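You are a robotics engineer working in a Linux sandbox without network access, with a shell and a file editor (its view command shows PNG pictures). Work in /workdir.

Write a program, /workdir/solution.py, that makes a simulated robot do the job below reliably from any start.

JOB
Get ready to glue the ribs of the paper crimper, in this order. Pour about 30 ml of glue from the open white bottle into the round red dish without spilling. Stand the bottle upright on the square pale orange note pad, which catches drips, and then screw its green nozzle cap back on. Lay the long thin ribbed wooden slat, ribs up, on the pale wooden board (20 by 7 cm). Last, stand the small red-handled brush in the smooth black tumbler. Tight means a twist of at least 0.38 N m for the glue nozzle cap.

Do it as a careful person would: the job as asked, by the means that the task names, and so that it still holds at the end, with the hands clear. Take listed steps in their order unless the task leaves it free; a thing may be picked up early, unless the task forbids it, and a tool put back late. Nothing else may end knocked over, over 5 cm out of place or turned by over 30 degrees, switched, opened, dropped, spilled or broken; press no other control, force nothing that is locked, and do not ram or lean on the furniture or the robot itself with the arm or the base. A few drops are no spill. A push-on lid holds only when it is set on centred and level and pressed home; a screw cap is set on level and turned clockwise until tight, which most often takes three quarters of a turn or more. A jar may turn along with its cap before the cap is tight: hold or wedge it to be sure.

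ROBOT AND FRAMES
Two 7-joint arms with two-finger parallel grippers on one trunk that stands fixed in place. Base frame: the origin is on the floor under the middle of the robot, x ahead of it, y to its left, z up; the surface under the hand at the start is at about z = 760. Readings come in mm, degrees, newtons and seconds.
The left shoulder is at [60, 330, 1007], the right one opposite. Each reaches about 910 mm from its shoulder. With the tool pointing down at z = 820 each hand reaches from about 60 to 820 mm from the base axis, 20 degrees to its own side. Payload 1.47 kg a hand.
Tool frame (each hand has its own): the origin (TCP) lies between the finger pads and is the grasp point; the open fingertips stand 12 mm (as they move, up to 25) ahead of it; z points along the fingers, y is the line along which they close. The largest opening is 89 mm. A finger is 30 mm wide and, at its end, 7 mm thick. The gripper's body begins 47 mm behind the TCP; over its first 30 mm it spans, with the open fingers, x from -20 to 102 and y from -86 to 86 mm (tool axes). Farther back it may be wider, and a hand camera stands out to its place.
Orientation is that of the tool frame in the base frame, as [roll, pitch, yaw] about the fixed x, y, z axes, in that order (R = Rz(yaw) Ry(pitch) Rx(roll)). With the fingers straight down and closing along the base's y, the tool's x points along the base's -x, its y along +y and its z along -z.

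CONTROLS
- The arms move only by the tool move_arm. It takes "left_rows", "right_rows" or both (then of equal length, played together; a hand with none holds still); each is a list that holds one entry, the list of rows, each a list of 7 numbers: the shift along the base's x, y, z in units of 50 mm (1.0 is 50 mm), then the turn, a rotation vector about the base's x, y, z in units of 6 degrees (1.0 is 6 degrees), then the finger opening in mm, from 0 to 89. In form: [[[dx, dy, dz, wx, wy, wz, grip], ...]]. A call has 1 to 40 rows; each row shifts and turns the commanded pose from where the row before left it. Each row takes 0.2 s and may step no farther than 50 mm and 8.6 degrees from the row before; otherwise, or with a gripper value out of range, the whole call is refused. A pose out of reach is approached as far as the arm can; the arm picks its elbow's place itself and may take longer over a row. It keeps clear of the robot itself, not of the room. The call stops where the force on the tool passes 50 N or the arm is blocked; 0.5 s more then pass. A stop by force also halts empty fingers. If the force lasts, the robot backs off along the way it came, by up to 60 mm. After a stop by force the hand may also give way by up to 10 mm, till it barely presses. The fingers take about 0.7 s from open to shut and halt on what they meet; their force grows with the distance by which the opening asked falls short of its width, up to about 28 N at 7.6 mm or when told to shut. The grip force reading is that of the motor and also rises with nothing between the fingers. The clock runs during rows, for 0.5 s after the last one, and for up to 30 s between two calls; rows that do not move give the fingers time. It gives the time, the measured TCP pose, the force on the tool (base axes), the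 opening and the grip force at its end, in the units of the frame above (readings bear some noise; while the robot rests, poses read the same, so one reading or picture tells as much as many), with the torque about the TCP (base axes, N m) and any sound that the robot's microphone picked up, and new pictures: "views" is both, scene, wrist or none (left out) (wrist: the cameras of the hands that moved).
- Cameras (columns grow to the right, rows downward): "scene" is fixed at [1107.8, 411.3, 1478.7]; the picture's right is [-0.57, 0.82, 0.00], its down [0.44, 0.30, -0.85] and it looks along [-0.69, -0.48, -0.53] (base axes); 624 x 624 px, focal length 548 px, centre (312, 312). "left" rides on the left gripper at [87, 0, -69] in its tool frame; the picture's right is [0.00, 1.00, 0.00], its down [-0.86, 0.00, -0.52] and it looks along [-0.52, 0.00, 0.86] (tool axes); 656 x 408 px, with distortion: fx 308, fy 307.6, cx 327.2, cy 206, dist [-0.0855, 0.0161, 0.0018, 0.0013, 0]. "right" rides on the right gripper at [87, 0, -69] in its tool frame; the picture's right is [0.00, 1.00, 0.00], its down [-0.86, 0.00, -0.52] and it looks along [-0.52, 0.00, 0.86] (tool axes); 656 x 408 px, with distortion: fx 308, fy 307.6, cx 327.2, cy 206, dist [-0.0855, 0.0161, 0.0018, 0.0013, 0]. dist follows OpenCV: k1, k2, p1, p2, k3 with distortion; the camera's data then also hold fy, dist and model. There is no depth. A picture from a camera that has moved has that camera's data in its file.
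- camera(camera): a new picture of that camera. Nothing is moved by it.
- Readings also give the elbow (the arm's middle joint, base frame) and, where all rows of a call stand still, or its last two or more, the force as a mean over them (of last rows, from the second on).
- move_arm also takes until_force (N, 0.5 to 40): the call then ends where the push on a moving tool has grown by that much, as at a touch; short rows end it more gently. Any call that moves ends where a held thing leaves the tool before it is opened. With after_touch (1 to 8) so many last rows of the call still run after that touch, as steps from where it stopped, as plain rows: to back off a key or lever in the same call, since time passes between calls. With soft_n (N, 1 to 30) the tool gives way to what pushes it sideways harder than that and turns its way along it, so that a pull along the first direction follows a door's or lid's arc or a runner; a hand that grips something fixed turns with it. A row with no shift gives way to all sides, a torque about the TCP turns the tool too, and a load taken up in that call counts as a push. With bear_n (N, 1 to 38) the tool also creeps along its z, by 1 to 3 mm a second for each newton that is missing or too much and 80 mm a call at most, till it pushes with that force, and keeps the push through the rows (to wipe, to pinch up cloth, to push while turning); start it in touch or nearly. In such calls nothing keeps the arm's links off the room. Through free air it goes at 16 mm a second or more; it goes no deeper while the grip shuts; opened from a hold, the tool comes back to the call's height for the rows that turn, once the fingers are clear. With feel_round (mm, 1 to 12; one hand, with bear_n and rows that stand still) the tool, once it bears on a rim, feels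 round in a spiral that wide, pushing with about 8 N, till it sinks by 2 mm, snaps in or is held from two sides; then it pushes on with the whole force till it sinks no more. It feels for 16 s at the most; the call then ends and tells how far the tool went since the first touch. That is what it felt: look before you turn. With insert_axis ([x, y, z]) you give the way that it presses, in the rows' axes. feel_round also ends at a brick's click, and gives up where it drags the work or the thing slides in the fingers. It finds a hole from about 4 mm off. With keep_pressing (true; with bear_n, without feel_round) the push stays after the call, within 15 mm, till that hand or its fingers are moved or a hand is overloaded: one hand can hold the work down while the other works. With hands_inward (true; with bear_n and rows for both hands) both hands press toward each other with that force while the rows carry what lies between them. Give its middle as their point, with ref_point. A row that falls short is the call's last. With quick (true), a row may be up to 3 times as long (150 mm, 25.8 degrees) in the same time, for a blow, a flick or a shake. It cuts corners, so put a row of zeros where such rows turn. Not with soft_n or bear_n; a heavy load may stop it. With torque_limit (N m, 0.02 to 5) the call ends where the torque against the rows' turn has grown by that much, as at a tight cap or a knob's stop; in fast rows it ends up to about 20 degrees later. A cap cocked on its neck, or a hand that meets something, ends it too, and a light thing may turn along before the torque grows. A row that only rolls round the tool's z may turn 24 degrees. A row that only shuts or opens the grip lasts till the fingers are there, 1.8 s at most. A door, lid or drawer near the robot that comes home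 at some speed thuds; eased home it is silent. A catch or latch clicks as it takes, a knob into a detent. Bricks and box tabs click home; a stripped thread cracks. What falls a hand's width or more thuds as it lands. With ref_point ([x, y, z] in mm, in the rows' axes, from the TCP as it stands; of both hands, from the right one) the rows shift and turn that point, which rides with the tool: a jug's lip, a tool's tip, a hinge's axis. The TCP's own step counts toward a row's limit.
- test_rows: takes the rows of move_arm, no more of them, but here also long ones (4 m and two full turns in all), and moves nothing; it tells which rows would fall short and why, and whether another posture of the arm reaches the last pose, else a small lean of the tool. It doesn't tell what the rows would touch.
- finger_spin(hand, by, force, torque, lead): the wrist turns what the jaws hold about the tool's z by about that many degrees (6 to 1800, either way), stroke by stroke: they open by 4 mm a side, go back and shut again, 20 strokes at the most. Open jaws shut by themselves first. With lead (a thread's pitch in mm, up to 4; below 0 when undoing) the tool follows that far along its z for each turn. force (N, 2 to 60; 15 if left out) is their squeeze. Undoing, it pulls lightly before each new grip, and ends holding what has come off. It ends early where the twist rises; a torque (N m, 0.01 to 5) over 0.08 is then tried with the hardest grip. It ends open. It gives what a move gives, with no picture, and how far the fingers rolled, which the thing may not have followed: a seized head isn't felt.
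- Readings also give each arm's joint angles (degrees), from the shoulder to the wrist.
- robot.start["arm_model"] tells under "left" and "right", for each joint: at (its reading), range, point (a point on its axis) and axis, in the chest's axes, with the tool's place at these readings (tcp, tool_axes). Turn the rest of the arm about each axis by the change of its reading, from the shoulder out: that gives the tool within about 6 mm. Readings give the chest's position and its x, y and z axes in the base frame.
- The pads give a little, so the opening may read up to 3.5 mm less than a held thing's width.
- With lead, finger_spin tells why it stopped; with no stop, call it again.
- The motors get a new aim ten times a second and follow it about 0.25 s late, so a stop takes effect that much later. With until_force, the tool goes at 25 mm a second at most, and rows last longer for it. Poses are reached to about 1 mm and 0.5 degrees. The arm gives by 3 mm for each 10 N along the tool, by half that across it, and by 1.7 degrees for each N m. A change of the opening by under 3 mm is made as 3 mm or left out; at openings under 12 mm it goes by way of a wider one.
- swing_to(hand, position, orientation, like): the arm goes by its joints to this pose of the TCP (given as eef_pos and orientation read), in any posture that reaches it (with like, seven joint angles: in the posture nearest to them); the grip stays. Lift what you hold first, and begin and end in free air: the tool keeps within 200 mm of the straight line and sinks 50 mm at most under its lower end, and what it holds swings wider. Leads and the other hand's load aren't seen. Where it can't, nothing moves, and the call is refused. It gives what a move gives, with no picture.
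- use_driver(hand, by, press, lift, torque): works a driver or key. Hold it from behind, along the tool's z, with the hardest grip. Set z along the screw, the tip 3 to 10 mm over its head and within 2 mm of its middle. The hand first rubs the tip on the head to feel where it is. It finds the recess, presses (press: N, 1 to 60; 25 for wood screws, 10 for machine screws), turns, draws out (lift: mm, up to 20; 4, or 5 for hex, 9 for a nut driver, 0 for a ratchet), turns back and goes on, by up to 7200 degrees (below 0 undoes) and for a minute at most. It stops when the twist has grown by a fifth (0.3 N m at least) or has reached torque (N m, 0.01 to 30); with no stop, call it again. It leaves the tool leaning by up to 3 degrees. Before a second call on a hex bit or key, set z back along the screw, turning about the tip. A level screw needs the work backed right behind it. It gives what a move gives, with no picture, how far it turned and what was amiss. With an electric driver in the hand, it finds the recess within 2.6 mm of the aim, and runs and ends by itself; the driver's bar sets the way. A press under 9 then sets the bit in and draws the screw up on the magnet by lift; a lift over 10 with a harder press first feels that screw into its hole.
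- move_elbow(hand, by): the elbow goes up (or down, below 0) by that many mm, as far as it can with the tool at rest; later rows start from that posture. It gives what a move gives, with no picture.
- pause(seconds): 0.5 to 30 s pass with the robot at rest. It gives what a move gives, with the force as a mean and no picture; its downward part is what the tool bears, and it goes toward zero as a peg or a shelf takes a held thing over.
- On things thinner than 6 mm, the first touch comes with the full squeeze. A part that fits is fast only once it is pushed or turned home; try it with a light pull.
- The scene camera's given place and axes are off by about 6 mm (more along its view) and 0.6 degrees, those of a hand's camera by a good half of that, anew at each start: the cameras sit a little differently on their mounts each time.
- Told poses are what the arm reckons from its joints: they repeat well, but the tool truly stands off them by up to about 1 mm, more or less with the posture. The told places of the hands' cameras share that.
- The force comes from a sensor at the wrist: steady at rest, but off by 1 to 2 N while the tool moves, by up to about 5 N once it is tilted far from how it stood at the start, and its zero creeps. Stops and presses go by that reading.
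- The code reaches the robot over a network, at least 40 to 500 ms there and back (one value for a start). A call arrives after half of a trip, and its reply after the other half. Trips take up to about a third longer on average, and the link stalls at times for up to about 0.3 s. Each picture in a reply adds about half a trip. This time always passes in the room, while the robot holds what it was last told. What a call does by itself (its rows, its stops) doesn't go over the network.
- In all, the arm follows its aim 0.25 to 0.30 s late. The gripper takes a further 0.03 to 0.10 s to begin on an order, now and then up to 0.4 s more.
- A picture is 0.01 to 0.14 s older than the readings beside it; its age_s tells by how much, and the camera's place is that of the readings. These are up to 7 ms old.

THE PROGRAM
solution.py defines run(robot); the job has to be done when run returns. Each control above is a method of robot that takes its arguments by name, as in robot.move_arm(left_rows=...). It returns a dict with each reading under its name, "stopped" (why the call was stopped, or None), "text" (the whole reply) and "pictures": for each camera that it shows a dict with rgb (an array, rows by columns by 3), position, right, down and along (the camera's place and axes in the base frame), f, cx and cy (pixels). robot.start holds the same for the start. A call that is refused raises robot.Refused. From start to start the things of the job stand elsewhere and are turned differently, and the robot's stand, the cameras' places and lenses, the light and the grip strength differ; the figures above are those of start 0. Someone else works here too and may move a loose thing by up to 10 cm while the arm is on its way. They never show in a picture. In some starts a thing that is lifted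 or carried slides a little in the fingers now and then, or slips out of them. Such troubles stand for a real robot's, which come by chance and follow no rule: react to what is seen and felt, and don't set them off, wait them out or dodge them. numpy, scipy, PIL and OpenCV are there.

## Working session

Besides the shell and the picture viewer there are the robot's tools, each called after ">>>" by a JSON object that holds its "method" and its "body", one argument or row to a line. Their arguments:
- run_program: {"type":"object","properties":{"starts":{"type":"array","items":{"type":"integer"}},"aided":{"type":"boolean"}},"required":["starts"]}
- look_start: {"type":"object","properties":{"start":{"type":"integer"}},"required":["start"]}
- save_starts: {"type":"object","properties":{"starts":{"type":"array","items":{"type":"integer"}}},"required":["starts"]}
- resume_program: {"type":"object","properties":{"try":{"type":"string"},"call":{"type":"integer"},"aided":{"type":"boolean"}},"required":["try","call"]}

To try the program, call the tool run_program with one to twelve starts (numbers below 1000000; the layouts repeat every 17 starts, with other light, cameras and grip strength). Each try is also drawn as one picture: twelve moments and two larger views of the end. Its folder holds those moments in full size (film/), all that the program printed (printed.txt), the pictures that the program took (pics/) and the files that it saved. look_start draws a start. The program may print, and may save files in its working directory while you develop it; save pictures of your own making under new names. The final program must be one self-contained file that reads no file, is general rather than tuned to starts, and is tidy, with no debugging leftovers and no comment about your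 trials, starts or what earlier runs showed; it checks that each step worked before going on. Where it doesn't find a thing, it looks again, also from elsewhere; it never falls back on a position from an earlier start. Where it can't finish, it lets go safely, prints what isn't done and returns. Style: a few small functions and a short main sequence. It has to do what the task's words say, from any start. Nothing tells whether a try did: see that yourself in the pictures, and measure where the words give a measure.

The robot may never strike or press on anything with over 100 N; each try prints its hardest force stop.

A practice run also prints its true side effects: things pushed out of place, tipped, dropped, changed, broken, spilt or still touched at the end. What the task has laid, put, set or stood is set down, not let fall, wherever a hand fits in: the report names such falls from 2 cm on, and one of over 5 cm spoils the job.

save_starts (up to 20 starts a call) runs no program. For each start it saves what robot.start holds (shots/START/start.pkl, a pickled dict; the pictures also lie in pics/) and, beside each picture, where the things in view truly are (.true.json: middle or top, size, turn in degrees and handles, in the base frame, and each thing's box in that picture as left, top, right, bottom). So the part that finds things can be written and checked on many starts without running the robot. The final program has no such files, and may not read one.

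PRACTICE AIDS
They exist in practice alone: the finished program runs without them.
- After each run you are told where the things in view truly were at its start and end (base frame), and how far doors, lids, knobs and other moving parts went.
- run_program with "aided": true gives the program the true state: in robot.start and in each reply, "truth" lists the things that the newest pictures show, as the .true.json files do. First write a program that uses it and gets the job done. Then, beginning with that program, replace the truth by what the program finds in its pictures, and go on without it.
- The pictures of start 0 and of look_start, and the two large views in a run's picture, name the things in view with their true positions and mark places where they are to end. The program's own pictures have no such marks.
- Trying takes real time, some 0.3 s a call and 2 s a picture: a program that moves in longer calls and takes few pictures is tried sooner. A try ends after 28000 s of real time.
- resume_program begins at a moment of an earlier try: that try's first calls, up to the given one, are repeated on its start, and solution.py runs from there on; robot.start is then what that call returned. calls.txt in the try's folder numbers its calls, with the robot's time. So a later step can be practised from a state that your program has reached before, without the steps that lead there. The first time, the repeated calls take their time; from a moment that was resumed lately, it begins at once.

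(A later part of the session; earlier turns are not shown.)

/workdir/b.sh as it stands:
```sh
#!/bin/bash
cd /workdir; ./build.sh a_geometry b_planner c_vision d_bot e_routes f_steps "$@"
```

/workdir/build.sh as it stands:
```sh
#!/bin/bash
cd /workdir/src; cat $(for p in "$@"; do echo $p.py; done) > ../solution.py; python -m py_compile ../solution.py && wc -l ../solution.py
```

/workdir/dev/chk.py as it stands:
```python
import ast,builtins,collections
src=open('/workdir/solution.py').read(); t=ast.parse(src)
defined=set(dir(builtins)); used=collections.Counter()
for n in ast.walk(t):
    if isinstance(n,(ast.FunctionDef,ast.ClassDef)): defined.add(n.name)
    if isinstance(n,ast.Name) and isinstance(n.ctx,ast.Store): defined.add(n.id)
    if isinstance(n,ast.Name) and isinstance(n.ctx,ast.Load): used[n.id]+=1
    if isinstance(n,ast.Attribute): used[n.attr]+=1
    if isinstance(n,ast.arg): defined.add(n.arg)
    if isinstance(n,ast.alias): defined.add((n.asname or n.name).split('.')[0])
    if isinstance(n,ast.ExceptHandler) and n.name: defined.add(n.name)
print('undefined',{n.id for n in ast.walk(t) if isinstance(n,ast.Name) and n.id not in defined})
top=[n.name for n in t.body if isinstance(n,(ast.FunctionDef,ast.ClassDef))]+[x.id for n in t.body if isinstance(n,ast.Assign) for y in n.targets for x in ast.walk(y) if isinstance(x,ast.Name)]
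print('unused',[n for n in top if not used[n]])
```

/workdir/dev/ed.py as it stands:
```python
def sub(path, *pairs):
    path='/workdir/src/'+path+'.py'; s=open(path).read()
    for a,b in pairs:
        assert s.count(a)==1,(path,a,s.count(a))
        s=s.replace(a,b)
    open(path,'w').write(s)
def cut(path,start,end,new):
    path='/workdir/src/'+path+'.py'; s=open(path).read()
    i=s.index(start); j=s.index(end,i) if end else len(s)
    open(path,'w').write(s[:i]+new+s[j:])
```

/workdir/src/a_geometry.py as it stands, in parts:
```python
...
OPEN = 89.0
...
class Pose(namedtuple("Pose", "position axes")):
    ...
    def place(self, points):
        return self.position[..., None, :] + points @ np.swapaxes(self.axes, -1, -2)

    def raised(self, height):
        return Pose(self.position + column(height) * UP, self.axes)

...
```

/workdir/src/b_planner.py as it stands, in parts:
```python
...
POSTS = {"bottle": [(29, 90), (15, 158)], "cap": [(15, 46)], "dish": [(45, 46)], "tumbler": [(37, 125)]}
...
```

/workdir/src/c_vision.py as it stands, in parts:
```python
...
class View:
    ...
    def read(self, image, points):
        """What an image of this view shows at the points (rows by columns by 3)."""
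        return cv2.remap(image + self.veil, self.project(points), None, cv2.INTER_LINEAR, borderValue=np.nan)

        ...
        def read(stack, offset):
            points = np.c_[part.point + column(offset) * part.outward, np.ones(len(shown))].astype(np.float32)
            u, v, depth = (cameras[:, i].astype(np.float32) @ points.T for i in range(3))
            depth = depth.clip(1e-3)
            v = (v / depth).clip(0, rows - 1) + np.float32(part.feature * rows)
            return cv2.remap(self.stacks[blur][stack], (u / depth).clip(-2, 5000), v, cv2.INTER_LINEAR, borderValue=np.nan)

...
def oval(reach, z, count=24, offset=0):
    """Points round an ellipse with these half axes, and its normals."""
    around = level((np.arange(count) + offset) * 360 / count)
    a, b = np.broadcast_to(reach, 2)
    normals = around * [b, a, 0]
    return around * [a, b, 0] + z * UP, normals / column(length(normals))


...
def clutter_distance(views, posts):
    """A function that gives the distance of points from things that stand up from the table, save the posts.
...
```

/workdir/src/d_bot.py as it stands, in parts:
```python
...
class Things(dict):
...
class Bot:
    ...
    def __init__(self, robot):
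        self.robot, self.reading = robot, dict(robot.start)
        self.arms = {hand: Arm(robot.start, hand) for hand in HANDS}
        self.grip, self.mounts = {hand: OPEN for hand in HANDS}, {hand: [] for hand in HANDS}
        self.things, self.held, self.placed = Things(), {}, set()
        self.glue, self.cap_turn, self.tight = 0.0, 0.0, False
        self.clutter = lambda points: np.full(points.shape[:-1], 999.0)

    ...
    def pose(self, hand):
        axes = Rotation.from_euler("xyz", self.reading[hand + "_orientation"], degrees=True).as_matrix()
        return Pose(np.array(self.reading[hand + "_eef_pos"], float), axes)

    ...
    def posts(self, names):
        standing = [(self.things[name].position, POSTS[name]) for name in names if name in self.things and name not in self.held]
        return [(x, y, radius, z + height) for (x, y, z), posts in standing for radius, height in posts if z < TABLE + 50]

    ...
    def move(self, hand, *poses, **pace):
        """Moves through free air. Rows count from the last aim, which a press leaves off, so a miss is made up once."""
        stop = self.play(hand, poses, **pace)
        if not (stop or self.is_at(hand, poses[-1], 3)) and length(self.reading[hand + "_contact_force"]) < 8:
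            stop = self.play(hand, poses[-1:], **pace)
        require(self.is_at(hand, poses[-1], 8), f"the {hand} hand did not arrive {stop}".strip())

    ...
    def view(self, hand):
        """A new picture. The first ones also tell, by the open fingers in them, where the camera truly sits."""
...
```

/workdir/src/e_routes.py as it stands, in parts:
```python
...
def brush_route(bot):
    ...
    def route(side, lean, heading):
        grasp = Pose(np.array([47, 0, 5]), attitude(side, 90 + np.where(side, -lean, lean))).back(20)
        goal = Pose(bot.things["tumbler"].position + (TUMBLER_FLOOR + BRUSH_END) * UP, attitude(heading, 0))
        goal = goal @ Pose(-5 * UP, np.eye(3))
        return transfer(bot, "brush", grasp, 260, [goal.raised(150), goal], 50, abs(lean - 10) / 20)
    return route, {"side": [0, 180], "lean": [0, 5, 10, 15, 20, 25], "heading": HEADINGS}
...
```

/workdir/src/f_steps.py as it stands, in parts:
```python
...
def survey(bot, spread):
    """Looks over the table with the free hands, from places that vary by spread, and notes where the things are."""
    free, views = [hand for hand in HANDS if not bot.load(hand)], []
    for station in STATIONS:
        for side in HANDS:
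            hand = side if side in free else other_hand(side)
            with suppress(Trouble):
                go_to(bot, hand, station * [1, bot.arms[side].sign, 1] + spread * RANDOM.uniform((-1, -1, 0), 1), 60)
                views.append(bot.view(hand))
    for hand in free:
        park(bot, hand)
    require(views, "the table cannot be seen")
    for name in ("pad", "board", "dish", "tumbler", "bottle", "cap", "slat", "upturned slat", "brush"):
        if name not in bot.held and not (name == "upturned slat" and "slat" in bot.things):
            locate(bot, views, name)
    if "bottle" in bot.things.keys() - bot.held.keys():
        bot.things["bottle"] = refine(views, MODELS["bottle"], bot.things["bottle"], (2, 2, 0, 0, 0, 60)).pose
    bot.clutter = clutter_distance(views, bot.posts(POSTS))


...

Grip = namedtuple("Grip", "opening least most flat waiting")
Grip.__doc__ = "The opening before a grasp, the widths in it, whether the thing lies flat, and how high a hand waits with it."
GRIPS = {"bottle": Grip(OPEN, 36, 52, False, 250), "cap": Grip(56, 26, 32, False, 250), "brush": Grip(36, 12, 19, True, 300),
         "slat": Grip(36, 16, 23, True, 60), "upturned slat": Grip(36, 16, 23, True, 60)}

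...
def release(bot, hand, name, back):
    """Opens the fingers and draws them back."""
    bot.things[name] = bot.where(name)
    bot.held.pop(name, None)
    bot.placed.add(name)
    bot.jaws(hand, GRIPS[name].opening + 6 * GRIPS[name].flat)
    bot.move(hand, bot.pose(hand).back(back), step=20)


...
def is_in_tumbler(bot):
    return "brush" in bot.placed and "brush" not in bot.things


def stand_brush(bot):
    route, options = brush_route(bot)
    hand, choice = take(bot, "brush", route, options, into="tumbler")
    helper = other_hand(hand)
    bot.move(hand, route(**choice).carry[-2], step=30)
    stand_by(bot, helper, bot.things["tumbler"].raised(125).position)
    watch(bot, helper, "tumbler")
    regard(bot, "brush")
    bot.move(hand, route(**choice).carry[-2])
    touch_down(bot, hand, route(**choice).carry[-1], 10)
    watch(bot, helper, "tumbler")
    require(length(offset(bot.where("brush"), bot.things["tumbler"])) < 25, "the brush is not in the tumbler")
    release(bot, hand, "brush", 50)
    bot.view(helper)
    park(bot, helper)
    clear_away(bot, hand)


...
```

```bash
cd /workdir/dev && python - <<'E'
from ed import *
sub('f_steps',
('''Grip = namedtuple("Grip", "opening least most flat waiting")
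Grip.__doc__ = "The opening before a grasp, the widths in it, whether the thing lies flat, and how high a hand waits with it."
GRIPS = {"bottle": Grip(OPEN, 36, 52, False, 250), "cap": Grip(56, 26, 32, False, 250), "brush": Grip(36, 12, 19, True, 300),
         "slat": Grip(36, 16, 23, True, 60), "upturned slat": Grip(36, 16, 23, True, 60)}''',
'''Grip = namedtuple("Grip", "opening leaving least most flat waiting")
Grip.__doc__ = """The openings before and after a grasp, the least and most width in it, whether the thing lies flat,
and how high over the table a hand waits with it."""
GRIPS = {"bottle": Grip(OPEN, OPEN, 36, 52, False, 250), "cap": Grip(56, 56, 26, 32, False, 250),
         "slat": Grip(36, 42, 16, 23, True, 60), "upturned slat": Grip(36, 42, 16, 23, True, 60),
         "brush": Grip(36, 26, 12, 19, True, 300)}'''),
('''GRIPS[name].opening + 6 * GRIPS[name].flat''','''GRIPS[name].leaving'''),
('''    return "brush" in bot.placed and "brush" not in bot.things
''','''    """Whether the brush was set down, lies nowhere on the table, and shows in the tumbler's dark mouth."""
    if "brush" not in bot.placed or "brush" in bot.things or "tumbler" not in bot.things:
        return False
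    mouth = bot.things["tumbler"].place(np.array([oval(radius, 125, 48)[0] for radius in range(4, 26, 2)]))
    return any(np.mean(view.read(view.rgb[..., 0] - view.rgb[..., 1], mouth) > 12) > 0.015 for view in bot.views)
'''),
('''    release(bot, hand, "brush", 50)
    bot.view(helper)
''','''    bot.move(hand, bot.pose(hand).raised(3))
    release(bot, hand, "brush", 50)
'''),
('''    bot.clutter = clutter_distance(views, bot.posts(POSTS))''','''    bot.views, bot.clutter = views, clutter_distance(views, bot.posts(POSTS))'''))
sub('d_bot',('''self.things, self.held, self.placed = Things(), {}, set()''','''self.things, self.held, self.placed, self.views = Things(), {}, set(), []'''))
sub('e_routes',('np.array([47, 0, 5])','np.array([45, 0, 5])'),('abs(lean - 10) / 20','abs(lean - 15) / 15'))
E
cd /workdir; ./b.sh z_dev; python dev/chk.py
```

```text
1389 ../solution.py
undefined set()
unused []
```

>>> {"method": "run_program", "body": {
  "starts": [204,205,206,207],
  "aided": true
}}

```text
start 204: the program ran to its end; ended at 528 s after 333 calls; force stops 0; side effects: none; picture: runs/017_start204/film.png
truly, at the start (base frame, mm): white glue bottle middle [504.0, 28.0, 823.0], turned -41.0 degrees; glue dish middle [281.0, 25.0, 783.0], turned 44.0 degrees; sticky notes middle [420.0, 133.0, 765.0], turned 2.0 degrees; three-rib crimper slat middle [708.0, -301.0, 762.0], turned 87.0 degrees; scrap board middle [561.0, -150.0, 766.0], turned 101.0 degrees; glue brush middle [276.0, -163.0, 765.0], turned -72.0 degrees; black tumbler middle [413.0, 241.0, 823.0], turned 23.0 degrees; glue nozzle cap middle [410.0, -50.0, 783.0], turned 90.0 degrees; stapler arm middle [535.0, 272.0, 801.0], turned to -0.0 degrees (shut 0.0, open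 9.0); stapler middle [535.0, 270.0, 776.0], turned 98.0 degrees
truly, at the end (base frame, mm): white glue bottle middle [425.0, 136.0, 833.0], turned -73.0 degrees; glue dish middle [281.0, 25.0, 783.0], turned 44.0 degrees; sticky notes middle [420.0, 133.0, 765.0], turned 2.0 degrees; three-rib crimper slat middle [561.0, -148.0, 774.0], turned 102.0 degrees; scrap board middle [561.0, -150.0, 766.0], turned 101.0 degrees; glue brush middle [409.0, 237.0, 842.0], turned -153.0 degrees; black tumbler middle [413.0, 241.0, 823.0], turned 23.0 degrees; glue stick cap middle [430.0, 480.0, 842.0], turned 90.0 degrees; glue stick middle [430.0, 480.0, 804.0], turned 90.0 degrees; bone folder middle [340.0, 530.0, 763.0], turned 90.0 degrees; finished prop bag middle [500.0, -600.0, 783.0]; yardstick middle [270.0, 650.0, 761.0], turned 90.0 degrees; spring clamp arm middle [382.0, 699.0, 773.0], turned to -0.0 degrees (shut 0.0, open 36.0); spring clamp middle [413.0, 695.0, 773.0], turned 90.0 degrees; glue nozzle cap middle [425.0, 136.0, 907.0], turned 157.0 degrees; stapler arm middle [535.0, 272.0, 801.0], turned to -0.0 degrees (shut 0.0, open 9.0)
truly, parts that move: stapler arm turns from 0 (shut) to 9 (open) degrees: -0 at the start, -0 to -0 on the way, -0 at the end; binder clip handle turns from 0 (shut) to 42 (open) degrees: -0 at the start, -0 to -0 on the way, -0 at the end; binder clip handle turns from 0 (shut) to 42 (open) degrees: -0 at the start, -0 to -0 on the way, -0 at the end; left glasses arm turns from 0 (shut) to 72 (open) degrees: 0 at the start, 0 to 0 on the way, 0 at the end; binder clip handle turns from 0 (shut) to 42 (open) degrees: -0 at the start, -0 to -0 on the way, -0 at the end; spring clamp arm turns from 0 (shut) to 36 (open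) degrees: -0 at the start, -0 to -0 on the way, -0 at the end
[222] Beginning again: the slat slipped out of the fingers.
[333] Done, with about 31 ml of glue in the dish.

start 205: the program ran to its end; ended at 764 s after 505 calls; force stops 0; side effects: none; picture: runs/017_start205/film.png
truly, at the start (base frame, mm): white glue bottle middle [512.0, 51.0, 823.0], turned -71.0 degrees; glue dish middle [390.0, 359.0, 783.0], turned -168.0 degrees; sticky notes middle [358.0, 28.0, 765.0], turned 13.0 degrees; three-rib crimper slat middle [626.0, -251.0, 762.0], turned -100.0 degrees; scrap board middle [460.0, -284.0, 766.0], turned 17.0 degrees; glue brush middle [282.0, -240.0, 765.0], turned 78.0 degrees; black tumbler middle [716.0, 84.0, 823.0], turned 50.0 degrees; stapler arm middle [535.0, 272.0, 801.0], turned to -0.0 degrees (shut 0.0, open 9.0); glue nozzle cap middle [410.0, -50.0, 783.0], turned 90.0 degrees; stapler middle [535.0, 270.0, 776.0], turned 98.0 degrees; glue stick cap middle [430.0, 480.0, 842.0], turned 90.0 degrees; eraser middle [640.0, 220.0, 766.0], turned 120.0 degrees; glue stick middle [430.0, 480.0, 804.0], turned 90.0 degrees
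truly, at the end (base frame, mm): white glue bottle middle [357.0, 27.0, 833.0], turned -95.0 degrees; glue dish middle [390.0, 359.0, 783.0], turned -168.0 degrees; sticky notes middle [359.0, 29.0, 765.0], turned 13.0 degrees; three-rib crimper slat middle [461.0, -281.0, 774.0], turned 17.0 degrees; scrap board middle [460.0, -284.0, 766.0], turned 17.0 degrees; glue brush middle [720.0, 90.0, 842.0], turned 25.0 degrees; black tumbler middle [716.0, 84.0, 823.0], turned 50.0 degrees; glue stick cap middle [430.0, 480.0, 842.0], turned 90.0 degrees; glue stick middle [430.0, 480.0, 804.0], turned 90.0 degrees; bone folder middle [340.0, 530.0, 763.0], turned 90.0 degrees; finished prop bag middle [500.0, -600.0, 783.0]; yardstick middle [270.0, 650.0, 761.0], turned 90.0 degrees; spring clamp arm middle [382.0, 699.0, 773.0], turned to -0.0 degrees (shut 0.0, open 36.0); spring clamp middle [413.0, 695.0, 773.0], turned 90.0 degrees; stapler arm middle [535.0, 272.0, 801.0], turned to -0.0 degrees (shut 0.0, open 9.0); stapler middle [535.0, 270.0, 776.0], turned 98.0 degrees
truly, parts that move: stapler arm turns from 0 (shut) to 9 (open) degrees: -0 at the start, -0 to -0 on the way, -0 at the end; binder clip handle turns from 0 (shut) to 42 (open) degrees: -0 at the start, -0 to -0 on the way, -0 at the end; binder clip handle turns from 0 (shut) to 42 (open) degrees: -0 at the start, -0 to -0 on the way, -0 at the end; spring clamp arm turns from 0 (shut) to 36 (open) degrees: -0 at the start, -0 to -0 on the way, -0 at the end; binder clip handle turns from 0 (shut) to 42 (open) degrees: -0 at the start, -0 to -0 on the way, -0 at the end; left glasses arm turns from 0 (shut) to 72 (open) degrees: 0 at the start, 0 to 0 on the way, 0 at the end
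[358] Beginning again: the brush slipped out of the fingers.
[441] Beginning again: the fingers did not close on the brush.
[479] Beginning again: the fingers did not close on the brush.
[505] Done, with about 31 ml of glue in the dish.

start 206: the program ran to its end; ended at 502 s after 354 calls; force stops 0; side effects: none; picture: runs/017_start206/film.png
truly, at the start (base frame, mm): white glue bottle middle [696.0, 71.0, 823.0], turned 165.0 degrees; glue dish middle [310.0, 55.0, 783.0], turned -45.0 degrees; sticky notes middle [356.0, -150.0, 765.0], turned -145.0 degrees; three-rib crimper slat middle [642.0, -54.0, 762.0], turned 169.0 degrees; scrap board middle [602.0, -236.0, 766.0], turned 78.0 degrees; glue brush middle [409.0, -345.0, 765.0], turned 140.0 degrees; black tumbler middle [510.0, 76.0, 823.0], turned 175.0 degrees; glue nozzle cap middle [460.0, -50.0, 783.0], turned 90.0 degrees
truly, at the end (base frame, mm): white glue bottle middle [354.0, -152.0, 833.0], turned 97.0 degrees; glue dish middle [310.0, 55.0, 783.0], turned -45.0 degrees; sticky notes middle [356.0, -150.0, 765.0], turned -145.0 degrees; three-rib crimper slat middle [601.0, -237.0, 774.0], turned -103.0 degrees; scrap board middle [603.0, -236.0, 766.0], turned 78.0 degrees; glue brush middle [513.0, 60.0, 847.0], turned -86.0 degrees; black tumbler middle [510.0, 76.0, 823.0], turned 175.0 degrees; glue stick cap middle [480.0, 480.0, 842.0], turned 90.0 degrees; glue stick middle [480.0, 480.0, 804.0], turned 90.0 degrees; bone folder middle [390.0, 530.0, 763.0], turned 90.0 degrees; yardstick middle [320.0, 650.0, 761.0], turned 90.0 degrees; spring clamp arm middle [432.0, 699.0, 773.0], turned to -0.0 degrees (shut 0.0, open 36.0); finished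 prop bag middle [550.0, -600.0, 783.0]; glue nozzle cap middle [354.0, -152.0, 907.0], turned -167.0 degrees; spring clamp middle [463.0, 695.0, 773.0], turned 90.0 degrees
truly, parts that move: stapler arm turns from 0 (shut) to 9 (open) degrees: -0 at the start, -0 to -0 on the way, -0 at the end; binder clip handle turns from 0 (shut) to 42 (open) degrees: -0 at the start, -0 to -0 on the way, -0 at the end; binder clip handle turns from 0 (shut) to 42 (open) degrees: -0 at the start, -0 to -0 on the way, -0 at the end; spring clamp arm turns from 0 (shut) to 36 (open) degrees: -0 at the start, -0 to -0 on the way, -0 at the end; binder clip handle turns from 0 (shut) to 42 (open) degrees: -0 at the start, -0 to -0 on the way, -0 at the end
[354] Done, with about 31 ml of glue in the dish.

start 207: the program ran to its end; ended at 516 s after 377 calls; force stops 0; side effects: none; picture: runs/017_start207/film.png
truly, at the start (base frame, mm): white glue bottle middle [763.0, 146.0, 823.0], turned -82.0 degrees; glue dish middle [456.0, 304.0, 783.0], turned -159.0 degrees; sticky notes middle [455.0, 165.0, 765.0], turned -6.0 degrees; three-rib crimper slat middle [731.0, -294.0, 762.0], turned -100.0 degrees; scrap board middle [610.0, -298.0, 766.0], turned 89.0 degrees; glue brush middle [519.0, -258.0, 765.0], turned 106.0 degrees; black tumbler middle [586.0, -121.0, 823.0], turned 169.0 degrees; glue nozzle cap middle [460.0, -100.0, 783.0], turned 90.0 degrees
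truly, at the end (base frame, mm): white glue bottle middle [453.0, 169.0, 833.0], turned -130.0 degrees; glue dish middle [456.0, 304.0, 783.0], turned -159.0 degrees; sticky notes middle [455.0, 166.0, 765.0], turned -6.0 degrees; three-rib crimper slat middle [611.0, -318.0, 774.0], turned -91.0 degrees; scrap board middle [610.0, -298.0, 766.0], turned 89.0 degrees; glue brush middle [597.0, -106.0, 847.0], turned 38.0 degrees; black tumbler middle [586.0, -121.0, 823.0], turned 169.0 degrees; glue stick cap middle [480.0, 430.0, 842.0], turned 90.0 degrees; glue stick middle [480.0, 430.0, 804.0], turned 90.0 degrees; bone folder middle [390.0, 480.0, 763.0], turned 90.0 degrees; yardstick middle [320.0, 600.0, 761.0], turned 90.0 degrees; spring clamp arm middle [432.0, 649.0, 773.0], turned to -0.0 degrees (shut 0.0, open 36.0); spring clamp middle [463.0, 645.0, 773.0], turned 90.0 degrees; glue nozzle cap middle [453.0, 169.0, 907.0], turned -165.0 degrees; finished prop bag middle [550.0, -650.0, 783.0]
truly, parts that move: stapler arm turns from 0 (shut) to 9 (open) degrees: -0 at the start, -0 to -0 on the way, -0 at the end; binder clip handle turns from 0 (shut) to 42 (open) degrees: -0 at the start, -0 to -0 on the way, -0 at the end; binder clip handle turns from 0 (shut) to 42 (open) degrees: -0 at the start, -0 to -0 on the way, -0 at the end; left glasses arm turns from 0 (shut) to 72 (open) degrees: 0 at the start, 0 to 0 on the way, 0 at the end; spring clamp arm turns from 0 (shut) to 36 (open) degrees: -0 at the start, -0 to -0 on the way, -0 at the end; right glasses arm turns from 0 (shut) to 72 (open) degrees: 0 at the start, 0 to 0 on the way, 0 at the end; binder clip handle turns from 0 (shut) to 42 (open) degrees: -0 at the start, -0 to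 -0 on the way, -0 at the end
[377] Done, with about 31 ml of glue in the dish.
```

```bash
cd /workdir; grep -n 'glue ' runs/017_start204/log.txt | awk '{print $3,$4,$5,$6,$7,$8,$9,$10,$11,$12,$13,$14}' | tail -32; echo; awk -F'[][]' '$2+0>=205' runs/017_start204/log.txt | grep -v 'find \(pad\|dish\|bottle\|cap\|tumb\)' | cut -c1-200 | head -50; echo ======; awk -F'[][]' '$2+0>=335' runs/017_start205/log.txt | grep -v 'find \(pad\|dish\|bottle\|cap\|tumb\|board\)' | cut -c1-220
```

```text
t= 70.6] glue 0.0 tilt 56.5 rim 0.65 [280.5, 24.6, 759.4] 57
t= 72.3] glue 0.0 tilt 58.0 rim 0.64 [280.6, 24.1, 759.0] 58
t= 74.0] glue 0.0 tilt 59.3 rim 0.63 [280.5, 24.6, 759.1] 59
t= 75.7] glue 0.0 tilt 61.0 rim 0.63 [280.6, 24.5, 759.0] 61
t= 77.4] glue 0.0 tilt 62.8 rim 0.64 [280.7, 24.7, 759.3] 63
t= 78.9] glue 0.0 tilt 63.8 rim 0.64 [280.6, 24.5, 759.2] 64
t= 80.6] glue 0.0 tilt 65.6 rim 0.63 [280.4, 24.6, 759.1] 66
t= 82.0] glue 0.0 tilt 67.0 rim 0.63 [280.6, 24.5, 759.1] 67
t= 83.8] glue 0.0 tilt 68.5 rim 0.64 [280.5, 25.1, 759.5] 69
t= 85.4] glue 0.0 tilt 70.0 rim 0.63 [280.5, 25.1, 759.9] 70
t= 87.1] glue 0.0 tilt 71.3 rim 0.63 [281.0, 24.6, 759.1] 71
t= 88.8] glue 0.0 tilt 73.2 rim 0.64 [280.7, 24.7, 759.4] 73
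t= 90.3] glue 0.0 tilt 74.5 rim 0.64 [280.9, 24.5, 759.3] 75
t= 92.0] glue 0.0 tilt 76.0 rim 0.63 [280.7, 24.5, 759.3] 76
t= 93.7] glue 11.4 tilt 77.4 rim 0.61 [280.7, 24.6, 759.3] 77
t= 95.4] glue 1.7 tilt 79.3 rim 0.61 [281.0, 24.7, 759.6] 79
t= 96.9] glue 4.2 tilt 80.4 rim 0.60 [281.1, 24.4, 759.4] 80
t= 98.6] glue 8.1 tilt 81.8 rim 0.60 [281.0, 24.5, 759.8] 82
t= 100.4] glue 13.0 tilt 83.6 rim 0.61 [280.7, 24.7, 759.8] 84
t= 101.5] glue 18.6 tilt 84.1 rim 0.61 [280.5, 24.6, 759.5] 84
t= 102.6] glue 21.3 tilt 84.0 rim 0.61 [280.8, 24.5, 759.8] 84
t= 103.9] glue 22.2 tilt 84.6 rim 0.59 [281.0, 24.5, 759.5] 85
t= 105.2] glue 22.4 tilt 85.3 rim 0.60 [280.8, 24.3, 759.5] 85
t= 106.3] glue 22.7 tilt 85.5 rim 0.60 [280.8, 24.4, 759.5] 86
t= 107.7] glue 23.6 tilt 85.7 rim 0.60 [281.0, 24.4, 759.6] 86
t= 109.0] glue 23.6 tilt 86.2 rim 0.60 [280.8, 24.4, 759.4] 86
t= 110.2] glue 24.5 tilt 86.8 rim 0.59 [281.1, 24.6, 759.5] 87
t= 111.4] glue 25.4 tilt 87.3 rim 0.58 [280.9, 24.3, 759.4] 87
t= 112.5] glue 28.1 tilt 87.3 rim 0.59 [281.0, 24.2, 759.5] 87
t= 113.9] glue 29.0 tilt 88.1 rim 0.58 [280.5, 24.5, 759.7] 88
t= 115.0] glue 30.8 tilt 88.3 rim 0.58 [280.9, 24.2, 759.6] 88
about 31 ml of glue in the dish.    

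[208 t= 299.9] find board score 0.75/297 [561.0, -146.0, 760.0] -259.0 err [-0.4, 4.2, 0.0] yaw 0 tilt 0/0
[208 t= 299.9] find slat score 0.74/218 [708.0, -296.0, 760.0] 87.0 err [-0.4, 5.0, 0.5] yaw -0 tilt 0/0
[208 t= 299.9] find slat score 0.12/496 [536.0, -166.0, 772.0] -259.0 err [-171.6, 134.9, 12.5] yaw 14 tilt 0/0
[208 t= 299.9] find brush score 0.83/112 [276.0, -160.0, 760.0] -72.0 err [0.4, 3.5, 0.0] yaw 0 tilt 0/0
[208 t= 299.9] survey bottle score 0.28/419 moved [-0.2, -1.2, 0.0] [0.0, 0.0, 2.0] err [-2.2, 2.9, 0.0] yaw 0 tilt 0/0
[208 t= 299.9] lay_slat/take/swing plan 0.6 right {'side': 0, 'along': 0, 'lean': 0, 'end': 0, 'height': 30, 'slide': 0} [129.0, -41.0, -100.0, 86.0, -40.0, 86.0, -58.0]
[210 t= 323.6] lay_slat/take/seize/watch slat score 0.66/67 moved [-5.3, 1.7, 0.0] [0.0, 0.0, -0.0] err [-2.4, -0.1, 0.5] yaw -0 tilt 0/0
[212 t= 325.7] lay_slat/take/seize/watch slat score 0.67/63 moved [-0.2, -0.9, 0.0] [0.0, 0.0, 0.0] err [-1.5, -0.4, 0.5] yaw 0 tilt 0/0
[214 t= 327.0] lay_slat/take/seize/watch slat score 0.62/63 moved [-1.1, -0.6, 0.0] [0.0, 0.0, -0.0] err [-1.0, -1.5, 0.5] yaw 0 tilt 0/0
[216 t= 328.1] lay_slat/take/seize/watch slat score 0.49/57 moved [13.8, 3.6, 0.0] [0.0, 0.0, 0.0] err [0.0, -14.6, 0.5] yaw 0 tilt 0/0
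[219 t= 333.1] lay_slat/take/seize/touch_down/play right [704.4, -288.5, 784.8] [-179.9, -0.4, 87.3] F [-0.3, 0.5, 0.6] T [-0.07, -0.01, 0.0] w 35.6 the force on the tool changed by
[220 t= 334.2] lay_slat/take/seize/shut_on/jaws right [704.7, -288.3, 785.4] [-179.9, -0.3, 87.3] F [0.3, 0.1, 1.8] T [-0.06, -0.01, 0.01] w 19.6 
[222 t= 337.8] REFUSED lay_slat/move/play the slat slipped out of the fingers
[248 t= 368.9] find board score 0.75/308 [560.0, -146.0, 760.0] -259.0 err [-0.5, 4.2, 0.0] yaw 0 tilt 0/0
[248 t= 368.9] find slat score 0.71/502 [556.0, -94.0, 760.0] -259.0 err [2.9, 2.3, -11.5] yaw 0 tilt 0/0
[248 t= 368.9] find slat score 0.77/499 [552.0, -92.0, 772.0] -259.0 err [-0.8, 4.0, 0.5] yaw 0 tilt 0/0
[248 t= 368.9] find brush score 0.84/127 [276.0, -160.0, 760.0] -71.0 err [-0.4, 3.2, 0.0] yaw 1 tilt 0/0
[248 t= 368.9] survey bottle score 0.29/450 moved [0.2, -0.4, 0.0] [0.0, 0.0, 4.0] err [-2.1, 3.3, 0.0] yaw 2 tilt 0/0
[248 t= 368.9] lay_slat/take/swing plan 0.6 right {'side': 180, 'along': -10, 'lean': 0, 'end': 0, 'height': 30, 'slide': 0} [56.0, 16.0, -36.0, 93.0, 10.0, 74.0, 97.0]
[250 t= 394.9] lay_slat/take/seize/watch slat score 0.68/67 moved [-3.0, -2.5, 0.0] [0.0, 0.0, -0.0] err [2.2, 1.5, 0.5] yaw -0 tilt 0/0
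[252 t= 396.5] lay_slat/take/seize/watch slat score 0.70/67 moved [2.0, 0.3, 0.0] [0.0, 0.0, 0.0] err [1.5, 3.4, 0.5] yaw 0 tilt 0/0
[254 t= 398.6] lay_slat/take/seize/watch slat score 0.64/63 moved [-1.2, 0.7, 0.0] [0.0, 0.0, -0.0] err [1.1, 2.1, 0.5] yaw 0 tilt 0/0
[256 t= 399.9] lay_slat/take/seize/watch slat score 0.56/63 moved [0.4, 0.0, 0.0] [0.0, 0.0, 0.0] err [0.9, 2.4, 0.5] yaw 0 tilt 0/0
[259 t= 404.7] lay_slat/take/seize/touch_down/play right [556.0, -102.8, 796.3] [179.9, -0.1, -78.9] F [-0.4, 0.1, 1.3] T [-0.02, -0.03, 0.0] w 35.6 the force on the tool changed by
[260 t= 405.8] lay_slat/take/seize/shut_on/jaws right [556.3, -102.9, 797.4] [180.0, 0.0, -78.9] F [0.3, 1.0, 2.4] T [0.01, -0.01, 0.02] w 19.6 
[264 t= 410.9] lay_slat/touch_down/play right [562.7, -155.2, 797.4] [-179.8, 0.1, -78.5] F [0.1, 0.3, 0.9] T [-0.14, 0.01, 0.0] w 19.6 the force on the tool changed by
[287 t= 438.6] find board score 0.72/315 [560.0, -146.0, 760.0] -259.0 err [-1.0, 3.7, 0.0] yaw 0 tilt 0/0
[287 t= 438.6] find slat score 0.68/506 [565.0, -149.0, 760.0] -258.0 err [3.6, -1.4, -11.5] yaw -0 tilt 0/0
[287 t= 438.6] find slat score 0.77/497 [561.0, -144.0, 772.0] -258.0 err [-0.1, 4.1, 0.5] yaw -0 tilt 0/0
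[287 t= 438.6] find brush score 0.84/127 [276.0, -160.0, 760.0] -71.0 err [0.0, 3.0, -0.0] yaw 1 tilt 0/0
[287 t= 438.6] survey bottle score 0.29/433 moved [0.4, -0.3, 0.0] [0.0, 0.0, 4.0] err [-1.9, 3.0, 0.0] yaw 0 tilt 0/0
[287 t= 438.6] stand_brush/take/swing plan 0.6 right {'side': 0, 'lean': 15, 'heading': -150} [79.0, -71.0, -44.0, 145.0, -30.0, 88.0, 127.0]
[289 t= 465.4] stand_brush/take/seize/watch brush score 0.57/30 moved [-0.4, 1.3, 0.0] [0.0, 0.0, -0.0] err [1.1, 3.8, -0.0] yaw 0 tilt 0/0
[291 t= 467.3] stand_brush/take/seize/watch brush score 0.57/30 moved [0.3, -0.9, 0.0] [0.0, 0.0, -0.0] err [0.4, 3.3, -0.0] yaw -0 tilt 0/0
[293 t= 468.5] stand_brush/take/seize/watch brush score 0.55/30 moved [-0.2, -0.2, 0.0] [0.0, 0.0, 0.0] err [0.2, 3.4, -0.0] yaw 0 tilt 0/0
[295 t= 469.8] stand_brush/take/seize/watch brush score 0.50/30 moved [-0.8, 0.1, 0.0] [0.0, 0.0, -0.0] err [0.1, 4.2, -0.0] yaw 0 tilt 0/0
[298 t= 474.6] stand_brush/take/seize/touch_down/play right [291.7, -206.5, 787.4] [-179.8, 15.1, -71.7] F [0.3, 0.5, 0.7] T [-0.04, 0.04, 0.0] w 35.6 the force on the tool changed by
[299 t= 475.8] stand_brush/take/seize/shut_on/jaws right [291.2, -206.5, 788.2] [-179.9, 15.0, -71.8] F [-1.0, -0.3, 2.3] T [-0.04, 0.1, 0.0] w 14.1 
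[301 t= 482.7] stand_brush/stand_by/swing plan 1.0 left {'heading': -80, 'pitch': 50, 'distance': 330} [55.0, -96.0, -75.0, 131.0, -17.0, 81.0, -70.0]
[303 t= 485.6] stand_brush/watch tumbler score 0.47/28 moved [2.5, 3.0, 0.0] [0.0, 0.0, 0.0] err [1.0, 5.6, -0.5] yaw -0 tilt 0/0
[304 t= 485.6] stand_brush/regard brush score 0.35/30 moved [2.3, 0.4, -4.9] [0.0, 0.0, 0.0] err [-0.8, -0.1, -0.5] yaw -180 tilt 90/92
[304 t= 485.6] stand_brush/regard brush score 0.38/30 moved [1.5, 0.5, -0.5] [0.0, -3.0, 0.0] err [-4.7, -2.2, -1.6] yaw -180 tilt 93/92
[307 t= 495.4] stand_brush/touch_down/play right [393.1, 234.4, 898.0] [-180.0, -75.0, 30.2] F [-0.3, 0.0, 0.0] T [0.04, -0.1, -0.05] w 14.1 the force on the tool changed by
[308 t= 495.4] stand_brush/watch tumbler score 0.33/28 moved [0.2, -0.8, 0.0] [0.0, 0.0, 0.0] err [1.2, 4.7, -0.5] yaw 0 tilt 0/0
[333 t= 527.5] find board score 0.71/310 [559.0, -146.0, 760.0] -259.0 err [-1.5, 3.9, 0.0] yaw 0 tilt 0/0
[333 t= 527.5] find slat score 0.66/499 [564.0, -147.0, 760.0] -258.0 err [2.8, 1.3, -11.5] yaw -0 tilt 0/0
[333 t= 527.5] find slat score 0.77/493 [561.0, -144.0, 772.0] -258.0 err [-0.4, 4.1, 0.5] yaw -0 tilt 0/0
[333 t= 527.5] find brush score 0.36/98 [565.0, 472.0, 760.0] -186.0 err [156.0, 234.8, -77.0] yaw -33 tilt 0/92
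[333 t= 527.5] survey/locate brush score 0.04/53 moved [-3.6, -1.4, 0.0] [-0.0, -0.0, 0.0] err [5.5, 8.7, 7.7] yaw -177 tilt 90/92
[333 t= 527.5] survey bottle score 0.31/435 moved [0.6, -0.7, 0.0] [0.0, 0.0, -3.0] err [-2.4, 3.4, 0.0] yaw -5 tilt 0/0
======
[344 t= 457.8] find slat score 0.64/375 [461.0, -289.0, 760.0] 16.0 err [-0.0, -7.8, -11.5] yaw -1 tilt 0/0
[344 t= 457.8] find slat score 0.79/360 [461.0, -279.0, 772.0] 17.0 err [0.2, 2.4, 0.5] yaw -0 tilt 0/0
[344 t= 457.8] find brush score 0.82/113 [281.0, -239.0, 760.0] 78.0 err [-1.3, 0.8, -0.0] yaw 0 tilt 0/0
[344 t= 457.8] survey bottle score 0.32/360 moved [-0.5, 1.1, 0.0] [0.0, 0.0, -0.0] err [-2.3, -0.7, 0.0] yaw -2 tilt 0/0
[344 t= 457.8] stand_brush/take/swing plan 0.3 left {'side': 180, 'lean': 15, 'heading': -130} [64.0, 5.0, -3.0, 107.0, 12.0, 57.0, -47.0]
[346 t= 482.7] stand_brush/take/seize/watch brush score 0.59/30 moved [-0.2, -0.4, 0.0] [0.0, 0.0, -0.0] err [-1.0, 0.5, -0.0] yaw -0 tilt 0/0
[348 t= 485.6] stand_brush/take/seize/watch brush score 0.54/24 moved [0.9, -0.7, 0.0] [0.0, 0.0, -0.0] err [-0.1, 1.2, -0.0] yaw -0 tilt 0/0
[350 t= 487.0] stand_brush/take/seize/watch brush score 0.53/23 moved [-0.7, -0.9, 0.0] [0.0, 0.0, 0.0] err [0.6, 0.3, -0.0] yaw -0 tilt 0/0
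[352 t= 488.5] stand_brush/take/seize/watch brush score 0.53/23 moved [-0.5, 1.3, 0.0] [0.0, 0.0, 1.0] err [-0.8, 0.1, -0.0] yaw 0 tilt 0/0
[355 t= 493.7] stand_brush/take/seize/touch_down/play left [292.1, -190.0, 787.6] [180.0, -15.0, -101.6] F [-0.3, 0.0, 0.1] T [-0.03, -0.04, 0.01] w 35.9 the force on the tool changed by
[356 t= 495.0] stand_brush/take/seize/shut_on/jaws left [291.8, -190.1, 788.4] [180.0, -15.0, -101.6] F [-0.4, 0.2, 1.3] T [-0.06, 0.02, 0.0] w 15.9 
[358 t= 500.8] REFUSED stand_brush/move/play the brush slipped out of the fingers
[383 t= 532.0] find slat score 0.63/396 [461.0, -288.0, 760.0] 16.0 err [-0.2, -6.6, -11.5] yaw -1 tilt 0/0
[383 t= 532.0] find slat score 0.77/383 [461.0, -279.0, 772.0] 17.0 err [-0.3, 2.2, 0.5] yaw -0 tilt 0/0
[383 t= 532.0] find brush score 0.89/210 [555.0, 73.0, 760.0] 80.0 err [-1.4, 1.8, 0.0] yaw 0 tilt 0/180
[383 t= 532.0] survey bottle score 0.35/331 moved [0.6, 0.9, 0.0] [0.0, 0.0, 1.0] err [-1.8, 0.1, 0.0] yaw 5 tilt 0/0
[383 t= 532.0] stand_brush/take/swing plan 0.3 left {'side': 180, 'lean': 15, 'heading': -160} [35.0, 12.0, -24.0, 97.0, 21.0, 72.0, -95.0]
[385 t= 556.0] stand_brush/take/seize/watch brush score 0.59/30 moved [-0.7, -1.6, 0.0] [0.0, 0.0, -0.0] err [0.0, 0.8, 0.0] yaw -0 tilt 0/180
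[387 t= 558.1] stand_brush/take/seize/watch brush score 0.53/23 moved [0.4, -0.1, 0.0] [0.0, 0.0, -0.0] err [0.2, 1.2, 0.0] yaw -0 tilt 0/180
[389 t= 559.5] stand_brush/take/seize/watch brush score 0.53/23 moved [-0.6, -0.1, 0.0] [0.0, 0.0, -0.0] err [0.1, 0.6, 0.0] yaw -0 tilt 0/180
[391 t= 561.0] stand_brush/take/seize/watch brush score 0.53/23 moved [0.7, 0.5, 0.0] [0.0, 0.0, 0.0] err [-0.2, 1.4, 0.0] yaw -0 tilt 0/180
[394 t= 566.2] stand_brush/take/seize/touch_down/play left [564.4, 120.9, 787.7] [179.9, -14.8, -100.2] F [-0.3, -0.1, 0.6] T [0.03, 0.02, -0.01] w 36.5 the force on the tool changed by
[395 t= 567.6] stand_brush/take/seize/shut_on/jaws left [564.9, 120.8, 788.3] [180.0, -14.9, -100.2] F [0.8, -0.6, 1.1] T [-0.02, -0.01, 0.0] w 14.0 
[397 t= 574.4] stand_brush/stand_by/swing plan 1.2 right {'heading': 80, 'pitch': 50, 'distance': 330} [131.0, -81.0, -87.0, 96.0, -25.0, 39.0, -61.0]
[399 t= 578.1] stand_brush/watch tumbler score 0.53/28 moved [-1.9, -2.3, 0.0] [0.0, 0.0, -3.0] err [-2.1, -1.7, -0.5] yaw 0 tilt 0/0
[400 t= 578.1] stand_brush/regard brush score 0.47/23 moved [-0.6, 0.3, -0.8] [0.0, 0.0, 0.0] err [-2.8, -0.2, -1.0] yaw -42 tilt 90/90
[400 t= 578.1] stand_brush/regard brush score 0.38/23 moved [-2.2, 0.4, 1.1] [-0.0, -6.0, 0.0] err [-4.7, -0.7, -3.1] yaw -42 tilt 96/90
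[403 t= 588.6] stand_brush/touch_down/play left [695.8, 75.2, 898.9] [179.6, 75.3, -160.1] F [-2.7, 1.6, 0.2] T [-0.06, -0.16, -0.36] w 14.0 the force on the tool changed by
[404 t= 588.6] stand_brush/watch tumbler score 0.34/28 moved [-2.2, 2.6, 0.0] [0.0, 0.0, 0.0] err [-4.1, 1.0, -0.5] yaw 0 tilt 0/0
[429 t= 623.9] find slat score 0.74/399 [460.0, -284.0, 760.0] 17.0 err [-0.8, -3.4, -11.5] yaw -0 tilt 0/0
[429 t= 623.9] find slat score 0.78/392 [461.0, -279.0, 772.0] 17.0 err [-0.5, 1.9, 0.5] yaw -0 tilt 0/0
[429 t= 623.9] find brush score 0.43/43 [830.0, 301.0, 760.0] -171.0 err [110.2, 210.9, -77.0] yaw 164 tilt 0/94
[429 t= 623.9] survey bottle score 0.33/401 moved [0.5, 0.6, 0.0] [0.0, 0.0, 2.0] err [-1.8, 0.6, 0.0] yaw 2 tilt 0/0
[429 t= 623.9] stand_brush/take/swing plan 0.5 left {'side': 180, 'lean': 20, 'heading': 150} [35.0, 3.0, -30.0, 113.0, -5.0, 45.0, 17.0]
[431 t= 648.3] stand_brush/take/seize/watch brush score 0.21/13 moved [-0.1, 0.9, 0.0] [0.0, 0.0, -0.0] err [110.4, 210.1, -77.0] yaw 164 tilt 0/94
[433 t= 651.6] stand_brush/take/seize/watch brush score 0.31/25 moved [-1.9, -0.9, 0.0] [0.0, 0.0, 1.0] err [112.1, 211.3, -77.0] yaw 165 tilt 0/94
[435 t= 653.2] stand_brush/take/seize/watch brush score 0.31/23 moved [-0.2, 0.1, 0.0] [0.0, 0.0, -0.0] err [112.3, 211.2, -77.0] yaw 164 tilt 0/94
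[437 t= 654.7] stand_brush/take/seize/watch brush score 0.36/23 moved [1.4, -0.1, 0.0] [0.0, 0.0, -0.0] err [110.9, 211.1, -77.0] yaw 164 tilt 0/94
[440 t= 660.0] stand_brush/take/seize/touch_down/play left [779.9, 292.8, 788.2] [-179.9, -20.0, 9.3] F [-1.3, -0.2, 0.2] T [0.03, -0.15, 0.0] w 35.9 the force on the tool changed by
[441 t= 661.3] stand_brush/take/seize/shut_on/jaws left [779.9, 292.9, 788.1] [-179.9, -20.0, 9.4] F [-0.8, 0.1, -0.1] T [-0.02, -0.1, -0.01] w 0.0 
[467 t= 693.7] find slat score 0.73/416 [460.0, -286.0, 760.0] 17.0 err [-0.8, -4.7, -11.5] yaw -0 tilt 0/0
[467 t= 693.7] find slat score 0.76/409 [460.0, -279.0, 772.0] 17.0 err [-0.9, 2.2, 0.5] yaw -0 tilt 0/0
[467 t= 693.7] find brush score 0.38/64 [821.0, 249.0, 760.0] -262.0 err [100.8, 158.9, -77.0] yaw 73 tilt 0/94
[467 t= 693.7] survey/locate brush score 0.30/44 moved [-0.6, 1.4, 0.0] [0.0, 0.0, 0.0] err [111.7, 209.8, -77.0] yaw 165 tilt 0/94
[467 t= 693.7] survey bottle score 0.28/452 moved [-0.4, 0.6, 0.0] [0.0, 0.0, 2.0] err [-1.7, 2.0, 0.0] yaw 3 tilt 0/0
[467 t= 693.7] stand_brush/take/swing plan 0.5 left {'side': 180, 'lean': 20, 'heading': -170} [37.0, 3.0, -32.0, 113.0, -5.0, 45.0, 18.0]
[469 t= 718.9] stand_brush/take/seize/watch brush score 0.28/15 moved [1.6, 0.0, 0.0] [0.0, 0.0, -0.0] err [109.4, 210.8, -77.0] yaw 164 tilt 0/94
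[471 t= 722.2] stand_brush/take/seize/watch brush score 0.34/25 moved [-2.2, -0.3, 0.0] [0.0, 0.0, 0.0] err [111.5, 211.4, -77.0] yaw 164 tilt 0/94
[473 t= 723.8] stand_brush/take/seize/watch brush score 0.28/23 moved [-0.7, -0.3, 0.0] [0.0, 0.0, -0.0] err [112.1, 211.8, -77.0] yaw 164 tilt 0/94
[475 t= 725.4] stand_brush/take/seize/watch brush score 0.37/23 moved [1.1, 0.3, 0.0] [0.0, 0.0, 0.0] err [111.1, 211.4, -77.0] yaw 164 tilt 0/94
[478 t= 730.8] stand_brush/take/seize/touch_down/play left [780.4, 293.2, 788.1] [180.0, -20.0, 9.6] F [-1.0, 0.0, 0.6] T [0.01, -0.1, -0.01] w 35.9 the force on the tool changed by
[479 t= 733.0] stand_brush/take/seize/shut_on/jaws left [780.6, 293.2, 788.0] [180.0, -20.1, 9.6] F [-0.7, 0.2, 1.1] T [-0.02, -0.08, -0.03] w 0.0 
[505 t= 764.4] find slat score 0.68/398 [461.0, -282.0, 760.0] 17.0 err [0.3, -1.1, -11.5] yaw -0 tilt 0/0
[505 t= 764.4] find slat score 0.75/388 [460.0, -279.0, 772.0] 17.0 err [-0.6, 2.3, 0.5] yaw -0 tilt 0/0
[505 t= 764.4] find brush score 0.37/101 [567.0, 468.0, 760.0] -184.0 err [-152.8, 378.0, -77.0] yaw 151 tilt 0/94
[505 t= 764.4] survey/locate brush score 0.26/63 moved [-2.3, 0.2, 0.0] [0.0, 0.0, 0.0] err [113.4, 211.6, -77.0] yaw 165 tilt 0/94
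[505 t= 764.4] survey bottle score 0.29/365 moved [1.1, 0.9, 0.0] [0.0, 0.0, 8.0] err [-1.9, 1.3, 0.0] yaw 5 tilt 0/0
```

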